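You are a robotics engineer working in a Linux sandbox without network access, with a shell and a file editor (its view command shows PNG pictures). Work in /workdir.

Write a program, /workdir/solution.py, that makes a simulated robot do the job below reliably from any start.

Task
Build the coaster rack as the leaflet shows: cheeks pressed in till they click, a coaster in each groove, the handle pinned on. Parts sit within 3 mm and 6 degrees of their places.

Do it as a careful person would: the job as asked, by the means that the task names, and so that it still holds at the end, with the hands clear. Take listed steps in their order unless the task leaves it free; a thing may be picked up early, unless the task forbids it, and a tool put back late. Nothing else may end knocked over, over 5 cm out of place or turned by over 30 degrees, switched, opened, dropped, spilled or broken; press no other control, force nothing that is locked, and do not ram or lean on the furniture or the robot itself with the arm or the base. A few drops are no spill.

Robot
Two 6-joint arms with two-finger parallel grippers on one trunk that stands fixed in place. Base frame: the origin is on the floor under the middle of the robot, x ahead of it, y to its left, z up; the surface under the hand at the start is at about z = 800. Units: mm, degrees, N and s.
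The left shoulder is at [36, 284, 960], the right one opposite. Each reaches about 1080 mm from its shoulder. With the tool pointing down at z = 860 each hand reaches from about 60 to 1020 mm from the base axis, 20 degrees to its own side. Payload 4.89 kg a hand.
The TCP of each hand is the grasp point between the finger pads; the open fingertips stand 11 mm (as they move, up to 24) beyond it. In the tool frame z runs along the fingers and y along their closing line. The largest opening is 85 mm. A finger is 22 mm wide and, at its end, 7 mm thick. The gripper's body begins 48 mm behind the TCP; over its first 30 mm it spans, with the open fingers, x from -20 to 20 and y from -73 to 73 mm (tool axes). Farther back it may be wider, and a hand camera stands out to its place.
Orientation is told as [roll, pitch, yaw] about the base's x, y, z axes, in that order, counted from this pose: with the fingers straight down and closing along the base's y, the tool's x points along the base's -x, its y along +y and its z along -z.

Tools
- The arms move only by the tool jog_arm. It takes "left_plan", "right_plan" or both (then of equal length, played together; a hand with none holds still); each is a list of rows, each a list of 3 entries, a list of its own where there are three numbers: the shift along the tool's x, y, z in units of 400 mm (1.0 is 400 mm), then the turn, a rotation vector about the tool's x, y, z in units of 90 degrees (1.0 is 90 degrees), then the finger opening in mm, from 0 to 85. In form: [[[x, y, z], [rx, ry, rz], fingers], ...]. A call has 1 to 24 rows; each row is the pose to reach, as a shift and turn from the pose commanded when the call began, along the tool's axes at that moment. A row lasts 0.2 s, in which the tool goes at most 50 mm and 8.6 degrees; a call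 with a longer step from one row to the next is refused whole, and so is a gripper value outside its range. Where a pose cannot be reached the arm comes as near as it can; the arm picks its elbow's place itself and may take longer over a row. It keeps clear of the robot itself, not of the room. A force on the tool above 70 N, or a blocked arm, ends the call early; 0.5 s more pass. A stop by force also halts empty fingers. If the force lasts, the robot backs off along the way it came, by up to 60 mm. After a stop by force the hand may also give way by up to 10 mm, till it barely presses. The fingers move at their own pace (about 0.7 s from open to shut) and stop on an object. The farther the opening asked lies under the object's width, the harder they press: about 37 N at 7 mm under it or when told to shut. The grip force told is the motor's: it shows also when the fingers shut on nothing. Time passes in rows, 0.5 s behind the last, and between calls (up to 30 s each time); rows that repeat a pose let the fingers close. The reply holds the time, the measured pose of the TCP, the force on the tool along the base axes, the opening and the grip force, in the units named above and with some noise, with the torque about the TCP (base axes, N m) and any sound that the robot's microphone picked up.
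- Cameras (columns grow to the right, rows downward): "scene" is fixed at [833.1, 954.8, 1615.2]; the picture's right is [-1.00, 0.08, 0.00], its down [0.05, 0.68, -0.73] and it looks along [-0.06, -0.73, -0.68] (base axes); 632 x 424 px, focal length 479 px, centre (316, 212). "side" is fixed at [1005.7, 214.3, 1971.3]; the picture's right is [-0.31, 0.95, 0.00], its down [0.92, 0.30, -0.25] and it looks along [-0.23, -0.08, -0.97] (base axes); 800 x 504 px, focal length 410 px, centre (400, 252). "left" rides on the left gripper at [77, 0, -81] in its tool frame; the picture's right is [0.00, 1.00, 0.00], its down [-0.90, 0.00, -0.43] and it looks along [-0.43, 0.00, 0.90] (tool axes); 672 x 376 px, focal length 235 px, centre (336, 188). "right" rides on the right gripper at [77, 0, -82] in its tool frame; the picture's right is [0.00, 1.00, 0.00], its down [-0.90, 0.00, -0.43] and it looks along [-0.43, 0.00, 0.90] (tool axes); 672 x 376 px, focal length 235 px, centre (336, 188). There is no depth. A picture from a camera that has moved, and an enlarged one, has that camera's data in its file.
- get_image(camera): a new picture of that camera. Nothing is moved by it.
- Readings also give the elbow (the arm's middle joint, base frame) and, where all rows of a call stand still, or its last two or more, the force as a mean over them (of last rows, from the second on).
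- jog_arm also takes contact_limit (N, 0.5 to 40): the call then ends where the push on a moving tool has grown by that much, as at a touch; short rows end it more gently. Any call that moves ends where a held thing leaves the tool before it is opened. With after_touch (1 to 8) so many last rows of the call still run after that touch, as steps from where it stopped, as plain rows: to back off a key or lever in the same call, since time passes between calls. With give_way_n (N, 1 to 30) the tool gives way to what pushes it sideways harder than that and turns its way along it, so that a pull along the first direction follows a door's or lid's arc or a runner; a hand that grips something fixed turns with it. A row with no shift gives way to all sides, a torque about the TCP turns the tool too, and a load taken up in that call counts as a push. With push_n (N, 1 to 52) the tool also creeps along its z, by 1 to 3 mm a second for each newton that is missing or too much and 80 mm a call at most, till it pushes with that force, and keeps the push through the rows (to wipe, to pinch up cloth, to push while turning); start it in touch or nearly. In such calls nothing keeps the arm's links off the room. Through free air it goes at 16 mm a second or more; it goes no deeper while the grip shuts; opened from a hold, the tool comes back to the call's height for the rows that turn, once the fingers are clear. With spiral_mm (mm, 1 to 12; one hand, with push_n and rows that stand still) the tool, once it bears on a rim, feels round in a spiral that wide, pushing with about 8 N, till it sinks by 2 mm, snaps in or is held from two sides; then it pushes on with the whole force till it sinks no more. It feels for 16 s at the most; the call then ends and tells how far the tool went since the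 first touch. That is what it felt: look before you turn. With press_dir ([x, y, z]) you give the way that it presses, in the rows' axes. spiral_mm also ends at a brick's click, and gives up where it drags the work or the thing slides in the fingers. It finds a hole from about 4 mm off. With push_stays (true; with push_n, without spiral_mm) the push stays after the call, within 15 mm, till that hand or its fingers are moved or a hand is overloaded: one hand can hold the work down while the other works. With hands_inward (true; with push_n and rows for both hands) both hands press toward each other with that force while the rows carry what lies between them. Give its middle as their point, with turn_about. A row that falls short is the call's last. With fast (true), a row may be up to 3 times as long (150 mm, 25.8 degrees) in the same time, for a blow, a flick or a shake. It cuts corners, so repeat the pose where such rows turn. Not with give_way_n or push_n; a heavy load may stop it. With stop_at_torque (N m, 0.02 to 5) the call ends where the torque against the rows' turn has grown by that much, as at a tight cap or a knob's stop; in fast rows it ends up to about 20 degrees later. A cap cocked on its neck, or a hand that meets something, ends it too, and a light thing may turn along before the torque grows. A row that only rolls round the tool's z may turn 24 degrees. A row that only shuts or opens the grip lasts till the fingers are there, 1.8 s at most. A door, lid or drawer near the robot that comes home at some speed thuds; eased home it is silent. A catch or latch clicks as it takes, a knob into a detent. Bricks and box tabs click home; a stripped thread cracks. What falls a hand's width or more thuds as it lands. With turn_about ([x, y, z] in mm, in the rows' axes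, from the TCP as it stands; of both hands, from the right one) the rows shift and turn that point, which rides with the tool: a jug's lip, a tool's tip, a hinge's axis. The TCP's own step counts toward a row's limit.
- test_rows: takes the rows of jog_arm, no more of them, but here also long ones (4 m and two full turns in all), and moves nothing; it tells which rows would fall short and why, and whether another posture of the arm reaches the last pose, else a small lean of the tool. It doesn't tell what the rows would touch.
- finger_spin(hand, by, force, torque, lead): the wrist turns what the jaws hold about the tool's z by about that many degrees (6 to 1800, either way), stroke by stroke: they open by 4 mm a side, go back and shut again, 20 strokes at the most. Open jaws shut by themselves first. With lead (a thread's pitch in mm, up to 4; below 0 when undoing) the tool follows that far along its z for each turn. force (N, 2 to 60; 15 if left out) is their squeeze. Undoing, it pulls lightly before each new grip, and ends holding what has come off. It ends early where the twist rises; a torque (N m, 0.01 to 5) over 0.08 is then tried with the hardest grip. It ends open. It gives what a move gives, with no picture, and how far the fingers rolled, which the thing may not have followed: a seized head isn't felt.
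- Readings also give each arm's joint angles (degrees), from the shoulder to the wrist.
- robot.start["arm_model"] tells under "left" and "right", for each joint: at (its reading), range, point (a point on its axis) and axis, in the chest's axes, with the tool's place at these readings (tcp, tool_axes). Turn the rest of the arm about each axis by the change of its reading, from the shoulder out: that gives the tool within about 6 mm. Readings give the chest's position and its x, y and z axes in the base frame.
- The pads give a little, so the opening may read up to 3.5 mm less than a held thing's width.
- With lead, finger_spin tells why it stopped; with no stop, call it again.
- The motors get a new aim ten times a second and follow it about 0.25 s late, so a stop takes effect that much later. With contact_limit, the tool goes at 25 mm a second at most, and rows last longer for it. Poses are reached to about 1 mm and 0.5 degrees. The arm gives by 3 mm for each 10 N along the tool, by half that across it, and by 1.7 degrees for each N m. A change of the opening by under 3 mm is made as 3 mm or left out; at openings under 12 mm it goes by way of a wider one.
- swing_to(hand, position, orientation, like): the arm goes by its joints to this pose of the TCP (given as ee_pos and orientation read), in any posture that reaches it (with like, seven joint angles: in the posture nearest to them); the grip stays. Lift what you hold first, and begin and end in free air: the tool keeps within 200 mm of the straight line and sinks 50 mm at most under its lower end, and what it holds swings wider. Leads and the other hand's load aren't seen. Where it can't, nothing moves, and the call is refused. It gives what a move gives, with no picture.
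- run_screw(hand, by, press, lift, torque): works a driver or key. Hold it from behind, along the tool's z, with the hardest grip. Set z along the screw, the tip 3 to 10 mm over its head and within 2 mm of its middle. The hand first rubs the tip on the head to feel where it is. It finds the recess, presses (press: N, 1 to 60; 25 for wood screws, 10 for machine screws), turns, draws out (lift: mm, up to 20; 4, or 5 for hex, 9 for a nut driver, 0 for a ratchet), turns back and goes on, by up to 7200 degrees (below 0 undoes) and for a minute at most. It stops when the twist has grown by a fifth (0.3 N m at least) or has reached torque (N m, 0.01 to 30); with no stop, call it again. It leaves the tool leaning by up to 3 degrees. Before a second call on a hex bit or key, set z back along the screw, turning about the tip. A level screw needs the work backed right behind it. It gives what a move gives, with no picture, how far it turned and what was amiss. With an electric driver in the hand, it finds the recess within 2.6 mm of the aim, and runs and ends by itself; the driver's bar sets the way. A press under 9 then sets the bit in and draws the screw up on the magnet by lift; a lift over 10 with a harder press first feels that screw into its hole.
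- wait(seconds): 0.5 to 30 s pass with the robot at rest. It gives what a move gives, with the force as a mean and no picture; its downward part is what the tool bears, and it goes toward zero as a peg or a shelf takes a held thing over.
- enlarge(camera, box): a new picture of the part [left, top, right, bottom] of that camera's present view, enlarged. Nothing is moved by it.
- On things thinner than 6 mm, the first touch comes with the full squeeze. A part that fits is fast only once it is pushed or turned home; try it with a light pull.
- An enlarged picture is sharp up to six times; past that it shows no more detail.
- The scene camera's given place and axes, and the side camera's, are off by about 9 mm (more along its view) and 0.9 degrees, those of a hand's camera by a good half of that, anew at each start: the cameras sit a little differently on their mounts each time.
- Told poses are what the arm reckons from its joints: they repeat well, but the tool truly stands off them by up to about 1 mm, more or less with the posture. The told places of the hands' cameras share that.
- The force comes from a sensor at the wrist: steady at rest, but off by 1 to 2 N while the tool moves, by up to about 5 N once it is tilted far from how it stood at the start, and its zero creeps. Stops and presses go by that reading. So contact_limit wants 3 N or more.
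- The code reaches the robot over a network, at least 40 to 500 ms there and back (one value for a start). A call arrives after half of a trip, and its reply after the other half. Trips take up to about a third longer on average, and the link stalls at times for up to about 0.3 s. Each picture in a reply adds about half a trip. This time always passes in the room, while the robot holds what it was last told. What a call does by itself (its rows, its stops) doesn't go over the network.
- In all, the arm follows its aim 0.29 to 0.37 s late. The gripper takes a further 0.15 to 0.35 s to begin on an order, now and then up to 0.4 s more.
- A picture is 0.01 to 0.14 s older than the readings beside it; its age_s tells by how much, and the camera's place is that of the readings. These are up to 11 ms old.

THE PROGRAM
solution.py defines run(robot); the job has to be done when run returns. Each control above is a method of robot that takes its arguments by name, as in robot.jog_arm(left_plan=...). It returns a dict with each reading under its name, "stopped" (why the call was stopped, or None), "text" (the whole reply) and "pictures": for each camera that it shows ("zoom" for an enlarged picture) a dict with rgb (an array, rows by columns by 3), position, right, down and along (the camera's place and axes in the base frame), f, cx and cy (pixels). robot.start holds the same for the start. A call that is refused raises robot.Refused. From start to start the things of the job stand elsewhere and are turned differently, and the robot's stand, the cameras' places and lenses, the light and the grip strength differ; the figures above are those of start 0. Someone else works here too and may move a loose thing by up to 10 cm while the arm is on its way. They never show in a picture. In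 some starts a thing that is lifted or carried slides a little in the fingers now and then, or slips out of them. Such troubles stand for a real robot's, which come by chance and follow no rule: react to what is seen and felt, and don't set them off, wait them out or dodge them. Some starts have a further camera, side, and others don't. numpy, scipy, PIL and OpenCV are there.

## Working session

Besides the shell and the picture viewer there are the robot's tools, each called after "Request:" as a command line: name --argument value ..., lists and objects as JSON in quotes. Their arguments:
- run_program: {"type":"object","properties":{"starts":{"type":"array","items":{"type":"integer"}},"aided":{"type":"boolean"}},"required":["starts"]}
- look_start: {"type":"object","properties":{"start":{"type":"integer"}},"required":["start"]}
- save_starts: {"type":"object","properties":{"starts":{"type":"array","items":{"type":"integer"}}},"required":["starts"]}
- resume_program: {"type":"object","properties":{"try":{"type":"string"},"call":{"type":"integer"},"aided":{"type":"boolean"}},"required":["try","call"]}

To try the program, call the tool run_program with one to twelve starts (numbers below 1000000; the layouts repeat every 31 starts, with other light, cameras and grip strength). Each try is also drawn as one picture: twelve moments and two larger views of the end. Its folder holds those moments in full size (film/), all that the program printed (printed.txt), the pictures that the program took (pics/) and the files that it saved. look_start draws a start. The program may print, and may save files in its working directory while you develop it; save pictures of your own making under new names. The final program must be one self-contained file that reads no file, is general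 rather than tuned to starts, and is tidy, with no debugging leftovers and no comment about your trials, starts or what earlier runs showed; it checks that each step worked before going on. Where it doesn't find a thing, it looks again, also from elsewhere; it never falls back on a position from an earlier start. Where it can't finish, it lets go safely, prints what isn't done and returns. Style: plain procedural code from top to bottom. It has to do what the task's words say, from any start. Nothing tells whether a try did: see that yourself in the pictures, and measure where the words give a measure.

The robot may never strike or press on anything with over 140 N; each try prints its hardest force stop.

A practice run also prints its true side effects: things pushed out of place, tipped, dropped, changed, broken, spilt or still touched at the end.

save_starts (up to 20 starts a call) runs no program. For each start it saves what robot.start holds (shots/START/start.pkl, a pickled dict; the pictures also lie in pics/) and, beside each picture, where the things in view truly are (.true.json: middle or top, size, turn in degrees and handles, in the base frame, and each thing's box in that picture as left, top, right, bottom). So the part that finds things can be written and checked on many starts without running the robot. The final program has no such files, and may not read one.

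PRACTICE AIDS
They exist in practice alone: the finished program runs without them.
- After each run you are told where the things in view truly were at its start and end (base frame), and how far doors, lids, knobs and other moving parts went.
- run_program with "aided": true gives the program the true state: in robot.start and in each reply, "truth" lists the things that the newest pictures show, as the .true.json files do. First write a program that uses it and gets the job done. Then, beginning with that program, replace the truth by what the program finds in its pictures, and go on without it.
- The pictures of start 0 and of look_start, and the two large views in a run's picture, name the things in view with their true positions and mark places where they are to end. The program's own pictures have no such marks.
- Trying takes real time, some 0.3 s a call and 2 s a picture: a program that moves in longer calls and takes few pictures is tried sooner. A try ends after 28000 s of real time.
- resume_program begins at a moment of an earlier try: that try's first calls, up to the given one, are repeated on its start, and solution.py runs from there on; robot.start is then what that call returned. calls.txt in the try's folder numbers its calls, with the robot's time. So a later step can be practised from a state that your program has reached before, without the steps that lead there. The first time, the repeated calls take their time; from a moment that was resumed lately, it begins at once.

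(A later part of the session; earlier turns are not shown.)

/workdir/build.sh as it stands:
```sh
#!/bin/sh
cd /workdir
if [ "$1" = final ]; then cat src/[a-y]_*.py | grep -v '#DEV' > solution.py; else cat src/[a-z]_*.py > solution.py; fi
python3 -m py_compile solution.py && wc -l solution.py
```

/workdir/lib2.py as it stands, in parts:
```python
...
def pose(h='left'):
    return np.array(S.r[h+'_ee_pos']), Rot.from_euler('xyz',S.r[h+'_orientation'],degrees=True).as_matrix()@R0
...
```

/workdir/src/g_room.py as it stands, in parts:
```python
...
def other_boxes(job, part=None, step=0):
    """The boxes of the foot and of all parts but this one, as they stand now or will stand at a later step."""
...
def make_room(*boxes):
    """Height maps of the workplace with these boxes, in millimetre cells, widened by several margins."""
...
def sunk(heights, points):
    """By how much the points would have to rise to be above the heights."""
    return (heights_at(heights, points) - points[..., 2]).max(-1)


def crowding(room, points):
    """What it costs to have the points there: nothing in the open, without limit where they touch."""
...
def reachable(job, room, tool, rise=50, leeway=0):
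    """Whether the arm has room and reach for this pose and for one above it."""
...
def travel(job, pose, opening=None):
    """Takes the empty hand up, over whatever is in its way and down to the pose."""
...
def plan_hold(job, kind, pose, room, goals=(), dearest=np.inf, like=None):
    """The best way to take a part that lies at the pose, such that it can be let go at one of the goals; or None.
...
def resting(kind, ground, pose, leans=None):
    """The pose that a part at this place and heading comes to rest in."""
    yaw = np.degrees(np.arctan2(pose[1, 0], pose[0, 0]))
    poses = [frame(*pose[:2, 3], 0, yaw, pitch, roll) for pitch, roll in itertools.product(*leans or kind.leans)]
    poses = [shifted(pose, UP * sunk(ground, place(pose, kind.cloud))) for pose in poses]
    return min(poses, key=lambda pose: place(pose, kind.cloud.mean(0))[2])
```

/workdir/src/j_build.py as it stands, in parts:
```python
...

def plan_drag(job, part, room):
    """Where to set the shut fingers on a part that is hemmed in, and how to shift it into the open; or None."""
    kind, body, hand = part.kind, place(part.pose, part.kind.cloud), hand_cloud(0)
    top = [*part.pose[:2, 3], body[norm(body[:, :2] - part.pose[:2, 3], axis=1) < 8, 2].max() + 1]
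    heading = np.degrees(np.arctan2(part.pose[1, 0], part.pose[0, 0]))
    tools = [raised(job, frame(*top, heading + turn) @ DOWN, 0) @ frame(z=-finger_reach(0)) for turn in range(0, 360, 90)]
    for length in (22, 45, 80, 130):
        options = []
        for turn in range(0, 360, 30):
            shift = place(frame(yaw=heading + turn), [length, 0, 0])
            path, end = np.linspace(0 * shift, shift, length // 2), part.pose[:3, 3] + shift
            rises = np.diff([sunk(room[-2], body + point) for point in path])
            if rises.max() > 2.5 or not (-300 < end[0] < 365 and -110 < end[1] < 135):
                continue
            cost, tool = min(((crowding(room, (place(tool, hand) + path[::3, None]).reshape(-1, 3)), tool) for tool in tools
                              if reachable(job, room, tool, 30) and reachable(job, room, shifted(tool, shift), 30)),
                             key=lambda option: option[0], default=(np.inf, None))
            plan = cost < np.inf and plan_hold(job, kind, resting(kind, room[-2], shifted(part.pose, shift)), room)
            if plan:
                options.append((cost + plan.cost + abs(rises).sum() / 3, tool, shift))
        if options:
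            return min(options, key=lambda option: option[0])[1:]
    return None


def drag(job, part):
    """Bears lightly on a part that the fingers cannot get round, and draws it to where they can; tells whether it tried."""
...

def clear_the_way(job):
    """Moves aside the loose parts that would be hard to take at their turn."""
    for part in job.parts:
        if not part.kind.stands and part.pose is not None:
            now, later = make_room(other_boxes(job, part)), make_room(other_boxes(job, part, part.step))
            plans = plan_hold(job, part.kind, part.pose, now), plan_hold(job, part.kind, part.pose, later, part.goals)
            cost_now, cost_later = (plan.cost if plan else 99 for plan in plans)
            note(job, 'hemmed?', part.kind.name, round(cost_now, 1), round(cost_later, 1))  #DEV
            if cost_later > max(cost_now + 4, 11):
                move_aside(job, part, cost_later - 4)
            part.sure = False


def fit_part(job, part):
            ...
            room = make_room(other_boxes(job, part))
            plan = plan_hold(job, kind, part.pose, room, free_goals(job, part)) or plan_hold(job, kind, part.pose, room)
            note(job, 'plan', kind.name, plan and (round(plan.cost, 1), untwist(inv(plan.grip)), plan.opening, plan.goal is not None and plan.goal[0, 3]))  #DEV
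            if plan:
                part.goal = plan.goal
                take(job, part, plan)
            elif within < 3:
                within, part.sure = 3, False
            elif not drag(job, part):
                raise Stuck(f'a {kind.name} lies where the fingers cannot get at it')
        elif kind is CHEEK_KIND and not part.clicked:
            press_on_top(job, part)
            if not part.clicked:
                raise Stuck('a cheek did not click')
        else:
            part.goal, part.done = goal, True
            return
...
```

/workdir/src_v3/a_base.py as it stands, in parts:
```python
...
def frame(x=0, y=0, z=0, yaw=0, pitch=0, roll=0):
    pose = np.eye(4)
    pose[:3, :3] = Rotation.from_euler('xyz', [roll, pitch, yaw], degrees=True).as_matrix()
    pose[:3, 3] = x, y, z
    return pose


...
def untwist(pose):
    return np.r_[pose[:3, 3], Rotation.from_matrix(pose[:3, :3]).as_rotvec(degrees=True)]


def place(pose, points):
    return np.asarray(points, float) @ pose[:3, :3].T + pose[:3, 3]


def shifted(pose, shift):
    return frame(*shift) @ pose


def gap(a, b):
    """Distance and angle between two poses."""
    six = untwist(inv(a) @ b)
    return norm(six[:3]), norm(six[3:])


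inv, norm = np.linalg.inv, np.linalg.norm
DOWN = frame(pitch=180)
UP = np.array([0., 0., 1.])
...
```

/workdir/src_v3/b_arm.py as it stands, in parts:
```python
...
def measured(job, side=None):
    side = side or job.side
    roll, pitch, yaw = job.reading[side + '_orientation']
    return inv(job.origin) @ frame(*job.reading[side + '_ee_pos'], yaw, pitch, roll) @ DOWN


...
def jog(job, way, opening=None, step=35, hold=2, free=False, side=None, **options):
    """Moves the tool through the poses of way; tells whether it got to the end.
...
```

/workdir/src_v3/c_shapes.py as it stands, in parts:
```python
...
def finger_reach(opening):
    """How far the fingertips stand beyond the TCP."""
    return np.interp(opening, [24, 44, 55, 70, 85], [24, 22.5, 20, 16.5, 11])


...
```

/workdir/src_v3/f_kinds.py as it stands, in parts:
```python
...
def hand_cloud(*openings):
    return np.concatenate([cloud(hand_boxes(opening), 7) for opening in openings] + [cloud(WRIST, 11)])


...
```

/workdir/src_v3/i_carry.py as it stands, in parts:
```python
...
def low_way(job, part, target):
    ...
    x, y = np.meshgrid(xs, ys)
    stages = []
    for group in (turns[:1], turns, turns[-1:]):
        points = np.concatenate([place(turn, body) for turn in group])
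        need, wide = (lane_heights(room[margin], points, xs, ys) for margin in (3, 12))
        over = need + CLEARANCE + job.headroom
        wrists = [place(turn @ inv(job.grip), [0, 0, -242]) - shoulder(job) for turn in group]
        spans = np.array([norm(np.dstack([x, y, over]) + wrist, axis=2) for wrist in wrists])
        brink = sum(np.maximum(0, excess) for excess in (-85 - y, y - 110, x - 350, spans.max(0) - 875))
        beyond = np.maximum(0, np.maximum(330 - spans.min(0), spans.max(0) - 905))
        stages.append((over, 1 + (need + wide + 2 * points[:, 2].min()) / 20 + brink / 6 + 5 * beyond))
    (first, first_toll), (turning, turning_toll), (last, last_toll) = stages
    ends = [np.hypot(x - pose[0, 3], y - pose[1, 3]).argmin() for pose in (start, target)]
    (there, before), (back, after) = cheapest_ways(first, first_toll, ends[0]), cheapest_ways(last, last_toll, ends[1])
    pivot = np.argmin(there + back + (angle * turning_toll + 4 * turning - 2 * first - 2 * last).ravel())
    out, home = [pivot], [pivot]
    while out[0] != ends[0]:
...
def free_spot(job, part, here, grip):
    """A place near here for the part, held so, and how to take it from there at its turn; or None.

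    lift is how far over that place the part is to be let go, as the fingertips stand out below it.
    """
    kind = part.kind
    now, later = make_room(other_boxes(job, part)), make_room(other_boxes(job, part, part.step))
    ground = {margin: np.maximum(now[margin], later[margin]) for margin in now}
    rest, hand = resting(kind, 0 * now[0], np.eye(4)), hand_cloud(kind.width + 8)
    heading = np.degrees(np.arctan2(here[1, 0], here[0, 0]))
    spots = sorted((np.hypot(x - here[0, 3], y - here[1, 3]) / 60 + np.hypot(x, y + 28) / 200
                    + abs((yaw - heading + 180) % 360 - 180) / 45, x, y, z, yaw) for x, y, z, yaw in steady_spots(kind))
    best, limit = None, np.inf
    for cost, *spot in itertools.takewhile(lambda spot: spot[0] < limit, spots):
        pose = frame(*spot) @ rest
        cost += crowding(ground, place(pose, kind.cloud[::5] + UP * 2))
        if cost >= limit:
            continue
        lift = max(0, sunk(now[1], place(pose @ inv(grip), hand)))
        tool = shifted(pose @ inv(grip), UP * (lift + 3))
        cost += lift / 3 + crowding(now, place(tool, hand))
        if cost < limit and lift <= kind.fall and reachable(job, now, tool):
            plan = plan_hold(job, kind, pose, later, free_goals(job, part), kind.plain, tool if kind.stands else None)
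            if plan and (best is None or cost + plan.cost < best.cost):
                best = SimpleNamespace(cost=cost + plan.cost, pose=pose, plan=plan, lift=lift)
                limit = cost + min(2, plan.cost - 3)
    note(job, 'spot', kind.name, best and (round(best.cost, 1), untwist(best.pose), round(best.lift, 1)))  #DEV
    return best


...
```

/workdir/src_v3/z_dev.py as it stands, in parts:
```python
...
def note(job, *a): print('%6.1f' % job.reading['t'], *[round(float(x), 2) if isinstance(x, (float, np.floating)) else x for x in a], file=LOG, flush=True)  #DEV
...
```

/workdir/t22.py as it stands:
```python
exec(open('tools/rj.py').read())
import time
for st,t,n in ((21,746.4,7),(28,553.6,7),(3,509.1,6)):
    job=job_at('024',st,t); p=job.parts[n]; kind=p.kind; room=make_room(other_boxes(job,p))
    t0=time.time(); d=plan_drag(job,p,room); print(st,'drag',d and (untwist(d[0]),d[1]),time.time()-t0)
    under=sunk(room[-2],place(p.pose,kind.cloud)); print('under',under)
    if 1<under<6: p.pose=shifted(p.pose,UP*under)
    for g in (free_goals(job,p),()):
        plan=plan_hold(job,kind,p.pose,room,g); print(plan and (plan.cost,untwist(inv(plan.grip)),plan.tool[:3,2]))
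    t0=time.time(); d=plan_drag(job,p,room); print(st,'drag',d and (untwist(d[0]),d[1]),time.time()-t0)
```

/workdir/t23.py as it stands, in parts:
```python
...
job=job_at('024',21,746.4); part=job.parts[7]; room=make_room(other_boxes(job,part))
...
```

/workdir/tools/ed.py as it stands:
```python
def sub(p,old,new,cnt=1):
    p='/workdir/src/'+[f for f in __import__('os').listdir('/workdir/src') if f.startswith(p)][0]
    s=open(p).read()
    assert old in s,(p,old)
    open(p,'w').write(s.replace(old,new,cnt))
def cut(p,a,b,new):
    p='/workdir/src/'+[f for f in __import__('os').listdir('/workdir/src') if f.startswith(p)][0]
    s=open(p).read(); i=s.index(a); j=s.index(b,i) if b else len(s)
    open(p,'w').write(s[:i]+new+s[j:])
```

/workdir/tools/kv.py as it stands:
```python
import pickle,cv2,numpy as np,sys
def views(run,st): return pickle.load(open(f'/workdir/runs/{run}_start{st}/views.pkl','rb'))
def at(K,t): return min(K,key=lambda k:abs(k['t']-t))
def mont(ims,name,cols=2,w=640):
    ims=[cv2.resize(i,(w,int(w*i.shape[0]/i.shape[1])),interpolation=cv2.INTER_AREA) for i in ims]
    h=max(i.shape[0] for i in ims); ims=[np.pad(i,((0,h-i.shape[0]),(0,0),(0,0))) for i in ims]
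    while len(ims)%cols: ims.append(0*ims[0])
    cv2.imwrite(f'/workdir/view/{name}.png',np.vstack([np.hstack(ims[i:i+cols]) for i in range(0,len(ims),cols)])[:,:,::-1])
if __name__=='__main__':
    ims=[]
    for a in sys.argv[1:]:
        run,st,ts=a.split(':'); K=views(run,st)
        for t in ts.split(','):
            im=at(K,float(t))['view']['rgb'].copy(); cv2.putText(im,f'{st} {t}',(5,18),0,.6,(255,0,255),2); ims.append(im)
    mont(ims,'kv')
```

```bash
cd /workdir; cat > /tmp/e.py <<'E'
exec(open('/workdir/tools/ed.py').read())
cut('j_','def plan_drag(','def clear_the_way(job):','''def plan_nudge(job, part, room):
    """Where to set the shut fingers beside a part that is hemmed in, and the shift that frees it; or None."""
    kind, body, hand = part.kind, place(part.pose, part.kind.cloud), hand_cloud(0)
    for length, turn in itertools.product((26, 50, 85, 130), range(0, 360, 90)):
        lane = frame(*part.pose[:2, 3], 0, heading_of(part.pose) + turn)
        path = np.linspace(0, length, length // 2)[:, None] * lane[:3, 0]
        end = shifted(part.pose, path[-1])
        if (np.diff([sunk(room[-2], body + shift) for shift in path]).max() > 2.5
                or not (-300 < end[0, 3] < 365 and -110 < end[1, 3] < 135)
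                or not plan_hold(job, kind, resting(kind, room[-2], end), room)):
            continue
        face, options = place(inv(lane), body), []
        face = face[abs(face[:, 1]) < 16]
        top = face[face[:, 0] < face[:, 0].min() + 6, 2].max()
        for y, depth, yaw, pitch, roll in itertools.product((0, 4, -4, 8, -8), (9, 6, 3.5), (0, 180), *[(0, 15, -15)] * 2):
            tool = frame(0, y, top - depth, 0, pitch, roll) @ frame(z=finger_reach(0), yaw=yaw) @ DOWN
            tips = place(tool, hand)
            tool = lane @ frame(face[:, 0].min() - tips[tips[:, 2] < top + 2, 0].max() - 4) @ tool
            cost = crowding(room, (place(tool, hand) + path[::3, None]).reshape(-1, 3))
            options.append((cost + abs(y) / 4 + (9 - depth) / 2 + (abs(pitch) + abs(roll)) / 10, tool))
        for cost, tool in sorted(options, key=lambda option: option[0]):
            if cost < np.inf and all(reachable(job, room, shifted(tool, shift), 30) for shift in path[[0, -1]]):
                return tool, path[-1]
    return None


def nudge(job, part):
    """Pushes a lying part that the fingers cannot get round to where they can; tells whether there was a way to."""
    plan = None if part.kind.stands else plan_nudge(job, part, make_room(other_boxes(job, part)))
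    note(job, 'nudge plan', plan and (untwist(plan[0]), plan[1]))  #DEV
    if plan is None or not travel(job, shifted(plan[0], UP * 30), 0):
        return False
    (tool, shift), part.sure = plan, False
    if jog(job, [tool], step=4, contact_limit=5):
        jog(job, [shifted(tool, shift * (1 + 4 / norm(shift)))], step=4, contact_limit=6)
        part.pose = shifted(part.pose, (measured(job) - tool)[:3, 3])
    note(job, 'nudged', (measured(job) - tool)[:3, 3], job.reading['left_wrist_force'])  #DEV
    clear = shifted(job.aim[job.side], -2 * shift / norm(shift))
    jog(job, [clear, shifted(clear, UP * 30)], step=10, free=True)
    return True


''')
sub('j_','not drag(job, part)','not nudge(job, part)')
sub('a_','''def gap(a, b):''','''def heading_of(pose):
    return np.degrees(np.arctan2(pose[1, 0], pose[0, 0]))


def gap(a, b):''')
sub('g_','''    yaw = np.degrees(np.arctan2(pose[1, 0], pose[0, 0]))
    poses = [frame(*pose[:2, 3], 0, yaw, pitch, roll) for''','''    poses = [frame(*pose[:2, 3], 0, heading_of(pose), pitch, roll) for''')
sub('h_','np.degrees(np.arctan2(pose[1, 0], pose[0, 0]))','heading_of(pose)')
sub('i_','np.degrees(np.arctan2(here[1, 0], here[0, 0]))','heading_of(here)')
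E
python3 /tmp/e.py; ./build.sh; sed -i 's/plan_drag/plan_nudge/g' t22.py; python3 t22.py; python3 tools/resume.py 024 28 553.6
```

```text
1496 solution.py
21 drag (array([ 121.8, -115.1,   37.8,   56.3, -155.9,    7.4]), array([20. , 16.6,  0. ])) 0.5800566673278809
under -0.16340146520765408
None
(7.2426091038601115, array([-11.6,   7.1,  18.3, 163.4, -23.3,  26.5]), array([-0. , -0.1, -1. ]))
21 drag (array([ 121.8, -115.1,   37.8,   56.3, -155.9,    7.4]), array([20. , 16.6,  0. ])) 0.564626932144165
28 drag (array([ 244.1,   24.6,   41.7,  119.8, -118.7,  -15.6]), array([  0.4, -50. ,  -0. ])) 2.2215802669525146
under -0.6312500287957263
None
None
28 drag (array([ 244.1,   24.6,   41.7,  119.8, -118.7,  -15.6]), array([  0.4, -50. ,  -0. ])) 2.1948416233062744
3 drag None 8.379433870315552
under 4.14224674711938
(9.97688403669419, array([ -20. ,    0. ,   21.5, -180. ,    0. ,    0. ]), array([-0. , -0.1, -1. ]))
(9.456808671445824, array([ -20. ,   -1.1,   21.5, -177. ,    0. ,    0. ]), array([-0. , -0.1, -1. ]))
3 drag None 8.253666877746582
1496 solution.py
```

Request:
resume_program --try "runs/024_start28" --call 325 --aided true

```text
start 28: the program ran to its end; ended at 722 s after 70 calls; force stops 0; side effects: none; picture: runs/026_start28/film.png
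truly, at the start (base frame, mm): oiled coaster middle [911.0, 141.0, 859.0], turned -135.0 degrees; oiled coaster middle [886.0, 115.0, 859.0], turned -135.0 degrees; oiled coaster middle [861.0, 90.0, 859.0], turned -135.0 degrees; oiled coaster middle [835.0, 65.0, 859.0], turned -135.0 degrees; tusk pin middle [547.0, -200.0, 816.0], turned -44.0 degrees; tusk pin middle [516.0, -309.0, 807.0], turned -53.0 degrees; rack handle middle [761.0, -127.0, 822.0], turned 42.0 degrees; rack cheek middle [611.0, -160.0, 884.0], turned -135.0 degrees; rack cheek middle [577.0, -194.0, 884.0], turned -135.0 degrees; clamp pad middle [667.0, -361.0, 830.0], slid to -0.0 (shut 0.0, open 30.0); rack foot middle [701.0, -30.0, 819.0], turned -135.0 degrees; rack kit board middle [721.0, -49.0, 811.0], turned -135.0 degrees; clear acrylic offcut middle [417.0, -493.0, 755.0], turned -153.0 degrees; short grey plastic strip middle [461.0, -557.0, 808.0], turned -135.0 degrees; black suction head middle [642.0, -564.0, 885.0], turned -135.0 degrees; grey plastic plate middle [486.0, -584.0, 807.0], turned -135.0 degrees
truly, at the end (base frame, mm): oiled coaster middle [711.0, -19.0, 864.0], turned -135.0 degrees; oiled coaster middle [690.0, -41.0, 864.0], turned -135.0 degrees; oiled coaster middle [733.0, 2.0, 864.0], turned -135.0 degrees; oiled coaster middle [669.0, -62.0, 864.0], turned -135.0 degrees; tusk pin middle [641.0, -90.0, 945.0], turned -135.0 degrees; tusk pin middle [760.0, 30.0, 945.0], turned 45.0 degrees; rack handle middle [700.0, -30.0, 935.0], turned 45.0 degrees; rack cheek middle [757.0, 26.0, 890.0], turned -135.0 degrees; rack cheek middle [645.0, -86.0, 890.0], turned -135.0 degrees; rack foot middle [701.0, -30.0, 819.0], turned -135.0 degrees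; rack kit board middle [721.0, -49.0, 811.0], turned -135.0 degrees; pine blank middle [968.0, -123.0, 834.0], turned -133.0 degrees; pine blank middle [968.0, -123.0, 822.0], turned -133.0 degrees; pine blank middle [968.0, -123.0, 810.0], turned -135.0 degrees; blue parts box middle [1008.0, -81.0, 822.0], turned -135.0 degrees; pine blank middle [1047.0, -40.0, 834.0], turned -134.0 degrees
truly, parts that move: clamp pad slides from 0 (shut) to 30 (open) mm: -0 at the start, -0 to -0 on the way, -0 at the end; press platen slides from 0 (shut) to 70 (open) mm: -0 at the start, -0 to -0 on the way, -0 at the end; fittings drawer slides from 0 (shut) to 340 (open) mm: 0 at the start, 0 to 0 on the way, 0 at the end; packing drawer slides from 0 (shut) to 340 (open) mm: 0 at the start, 0 to 0 on the way, 0 at the end; transfer pusher slides from 0 (shut) to 122 (open) mm: -0 at the start, -0 to -0 on the way, -0 at the end
```

```bash
cd /workdir; ./L 026 28 | head -34 | cut -c1-150
```

```text
 561.4 colours pin [(([230, 1, -90]), 1.0), (([228, -29, 84]), 0.7)]
 561.4 closely pin @[230.3 -16.7 15.5] y-90 t7 TRUE d[0.4 -1.3 0.5] y91 t7 0.88
 561.4 plan pin None
 567.7 colours pin [(([230, 1, -90]), 0.98), (([228, -31, 84]), 0.67)]
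 567.7 closely pin @[230.3 -16.8 16.8] y-89 t7 TRUE d[0.4 -1.2 -0.8] y91 t7 0.9
 567.7 plan pin None
 567.7 nudge plan (([237.9, 24.4, 42.7, -127.9, 126.6, 0 ]), ([0.5, -50 , 0 ]))
 580.7 nudged [0.6 -54.1 0.3] [-0.1, -0.4, 0.7]
 589.5 colours pin [(([229, -45, -108]), 1.0), (([221, -79, 78]), 0.72)]
 589.5 closely pin @[223 -63.4 16.2] y-105 t7 TRUE d[-0.2 -0.5 -0.2] y75 t7 0.87
 589.5 plan pin (7.6, ([3.2, 0 , 26.1, -177.3, 0 , 31.3]), 30, 102.5)
 593.5 hover pin [0.2 -0.3 -0.4 0.1 -0.4 0.1] 0.9 @[222.7 -63.5 15.9] y-105 t7 TRUE d[0.1 -0.4 0.2] y75 t7
 600.9 took pin 16.0 35.6 [0.5 0 -0.4 0.1 0.1 0 ]
 600.9 way pin [[228, -46, 28], [234, -84, 28], [210, -92, 27], [154, -60, 92], [146, -28, 145]]
 612.6 grip pin [0.1 0.7 -0.1 0 0 0 ] 0.88 @[163.1 -83.9 66.1] y180 t0 TRUE d[-0.4 -0.5 -0.1] y0 t0
 621.8 grip pin [0 0.5 -0.3 0 0.1 0 ] 0.87 @[127.2 -27.7 145.9] y180 t1 TRUE d[0.2 -0.1 -0.9] y0 t0
 630.2 stop stopped in row 19 : the force on the tool changed by as muc [-2.7, -0.6, 0.9]
 630.2 fed pin (0, 0) short -1.6 [1.5 0.7 -0.4 -0.1 -0.2 0.1] [-2.7, -0.6, 0.9]
 633.8 placed pin [0.3 -0.5 -0.1 0 0.1 0 ] 0.89 @[84.2 -27.5 145.2] y180 t0 TRUE d[-0.6 -0.3 -0.2] y0 t0
 641.7 colours pin [(([331, 57, -96]), 0.99), (([325, 19, 78]), 0.66)]
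 641.7 closely pin @[328.3 38.5 7.2] y-99 t7 TRUE d[0.6 -0.7 -0.1] y82 t7 0.85
 641.7 plan pin (3.7, ([-9.2, 0 , 19.6, 179.3, 0 , 15.7]), 30, -102.5)
 645.5 hover pin [-0.5 -0.1 -0.5 -0.1 0.2 0 ] 0.87 @[328.3 39.1 6.6] y-98 t7 TRUE d[0.6 -1.2 0.4] y82 t7
 652.9 took pin 16.0 35.7 [0.1 0.5 -0.1 0.1 0 0 ]
 652.9 way pin [[331, 57, 19], [330, -4, 19], [338, -44, 19], [338, -44, 19], [290, -84, 27], [234, -84, 27], [178, -96, 27], [122, -132, 18], [66, -1
 664.4 grip pin [0.9 -0.6 -0.2 -0.3 0.4 -0.1] 0.85 @[356.1 -50.5 19.8] y-22 t2 TRUE d[1.1 -0.8 0.2] y158 t1
 690.3 grip pin [1.2 -0.8 -0.1 -0.2 0.5 -0.1] 0.85 @[-10.7 -139.3 19.7] y0 t0 TRUE d[0.1 -0.8 0.3] y180 t1
 696.0 grip pin [0.9 -0.9 -0.4 -0.3 0.4 -0.1] 0.84 @[-86.6 -115.3 26.3] y0 t0 TRUE d[1.1 -0.7 -0.3] y180 t1
 707.9 grip pin [1.7 -0.7 0.3 -0.3 -0.2 0 ] 0.86 @[-126.5 -27.1 146.3] y0 t1 TRUE d[0.7 -0.5 -0.3] y180 t1
 716.2 fed pin (0, 0) short -3.4 [3.3 0.7 0.8 0.5 -0.1 0 ] [2.6, 3.4, 0.1]
 720.2 placed pin [0.4 -0.2 -0.1 0.1 0.2 -0.2] 0.89 @[-84.1 -28.2 145.3] y0 t0 TRUE d[0.8 -0.8 -0.3] y180 t0
```

```bash
cd /workdir; for s in 9 24 25 26 27 29 30 4 6; do echo "== $s"; N=9 W=120 ./S 024 $s; done
```

```text
== 9
 63.8 spot handle (8.4, ([40, 70, 22, 0, 0, 0]), 0)
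 82.0 spot handle (8.4, ([40, 70, 22, 0, 0, 0]), 0)
 97.2 spot pin (7.8, ([240 , -75 , 17.5, -7.9, 0 , 179.8]), 0)
 111.2 spot pin (7.8, ([240 , -75 , 17.5, -7.9, 0 , 179.8]), 0)
 259.1 pressed [-0.7 0.8 -0.3]
 535.1 fed coaster (0, 0) short 12.0 [-5.4 -0.5 -10.7 0.6 -0.1 0.1] [0.5, -1.2, 0.9]
 541.8 fed coaster (1.3, 0) short 12.3 [-5.6 -0.8 -10.9 -0.3 -0.1 -0.1] [0.6, -0.9, 1.5]
 548.7 fed coaster (-1.3, 0) short 11.9 [-5.6 -0.1 -10.5 -0.3 0 0 ] [1.4, -0.9, 1.3]
 556.8 fed coaster (0, 1.6) short -0.1 [0.2 0.2 0 0.2 -0.2 0.1] [1.2, -1.1, 1.4]
== 24
 76.4 spot pin (6.6, ([120 , 55 , 17.5, 0 , 5 , 0 ]), 0)
 96.2 spot pin (6.6, ([120 , 55 , 17.5, 0 , 5 , 0 ]), 0)
 478.0 spot coaster (10.2, ([-240 , 50 , 56.5, 0 , 0 , 90 ]), 0)
force 27.9
== 25
force 20.8
== 26
 54.3 spot handle (8.4, ([-40, 70, 22, 0, 0, 0]), 0)
 69.5 spot handle (8.4, ([40, 70, 22, 0, 0, 0]), 0)
 134.6 fed cheek (0, 0) short 4.8 [-0.1 -0.4 -4.8 0 0.4 0.1] [0.0, 0.2, 0.9]
 397.8 grip coaster [3.6 0.6 -1.1 0.5 0.4 -0.8] 0.67 @[-15.9 -31.9 85.3] y1 t1 TRUE d[1.5 1.3 -2.1] y0 t4
 397.8 slid? [-9 -0.5 0.5 -0.8 16.4 -0.1] 0.85 @[-15.4 -28.1 79.4] y0 t17 TRUE d[1 -2.5 3.7] y0 t4
 403.5 fed coaster (0, 0) short 3.6 [-2 0.2 -3 -0.3 -0.3 -0.2] [-0.1, -0.6, 0.7]
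 564.4 SNAG False [0.4 0.7 0.2 -17.8] [277 -35.6 31 ]
 564.4 LOST pin @[259 -35.7 31.1] y-180 t0 TRUE d[-1.9 6.7 -13 ] y8 t66
force 32.8
== 27
 336.1 slid? [-1.2 0.8 0.9 0 -0.9 0 ] 0.79 @[-29.7 80.6 85 ] y0 t1 TRUE d[0.3 -1.7 0.6] y0 t0
 472.7 fed handle (0, 0) short 30.1 [-7.6 -0.2 -29.1 -0.1 -0.1 -0.1] [-1.4, -0.6, -1.2]
 482.2 fed handle (1.3, 0) short -0.2 [0.4 0 0.1 -0.3 0 0 ] [-0.3, 0.7, 1.4]
force 43.3
== 29
 277.2 SNAG True [1.1 -0.2 0.3 0 ] [-12.9 79.5 64.9]
 483.3 fed handle (0, 0) short 31.3 [-1 0.6 -31.3 -0.2 -0.1 0 ] [-0.3, -1.0, 1.4]
 489.6 fed handle (1.3, 0) short 31.1 [0.4 0.3 -31.1 0.1 0.1 0.1] [1.7, 0.6, -0.5]
 498.8 fed handle (-1.3, 0) short 0.8 [-1 0.2 -0.8 -0.6 0.1 -0.2] [0.0, -0.3, 1.8]
force 27.0
== 30
 361.8 spot coaster (10.2, ([-240 , 50 , 56.5, 0 , 0 , 90 ]), 0)
force 38.0
== 4
force 37.7
== 6
 67.2 spot handle (8.4, ([-40, 70, 22, 0, 0, 0]), 0)
 85.8 spot handle (8.4, ([-40, 70, 22, 0, 0, 0]), 0)
force 42.8
```

```bash
cd /workdir; cat > /tmp/e.py <<'E'
exec(open('/workdir/tools/ed.py').read())
sub('i_','(-85 - y, y - 110, x - 350,','(-85 - y, 5 * (-112 - y), y - 110, x - 350,')
sub('j_','(26, 50, 85, 130)','(26, 50, 85, 130, 190)')
E
python3 /tmp/e.py; ./build.sh
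```

```text
1496 solution.py
```

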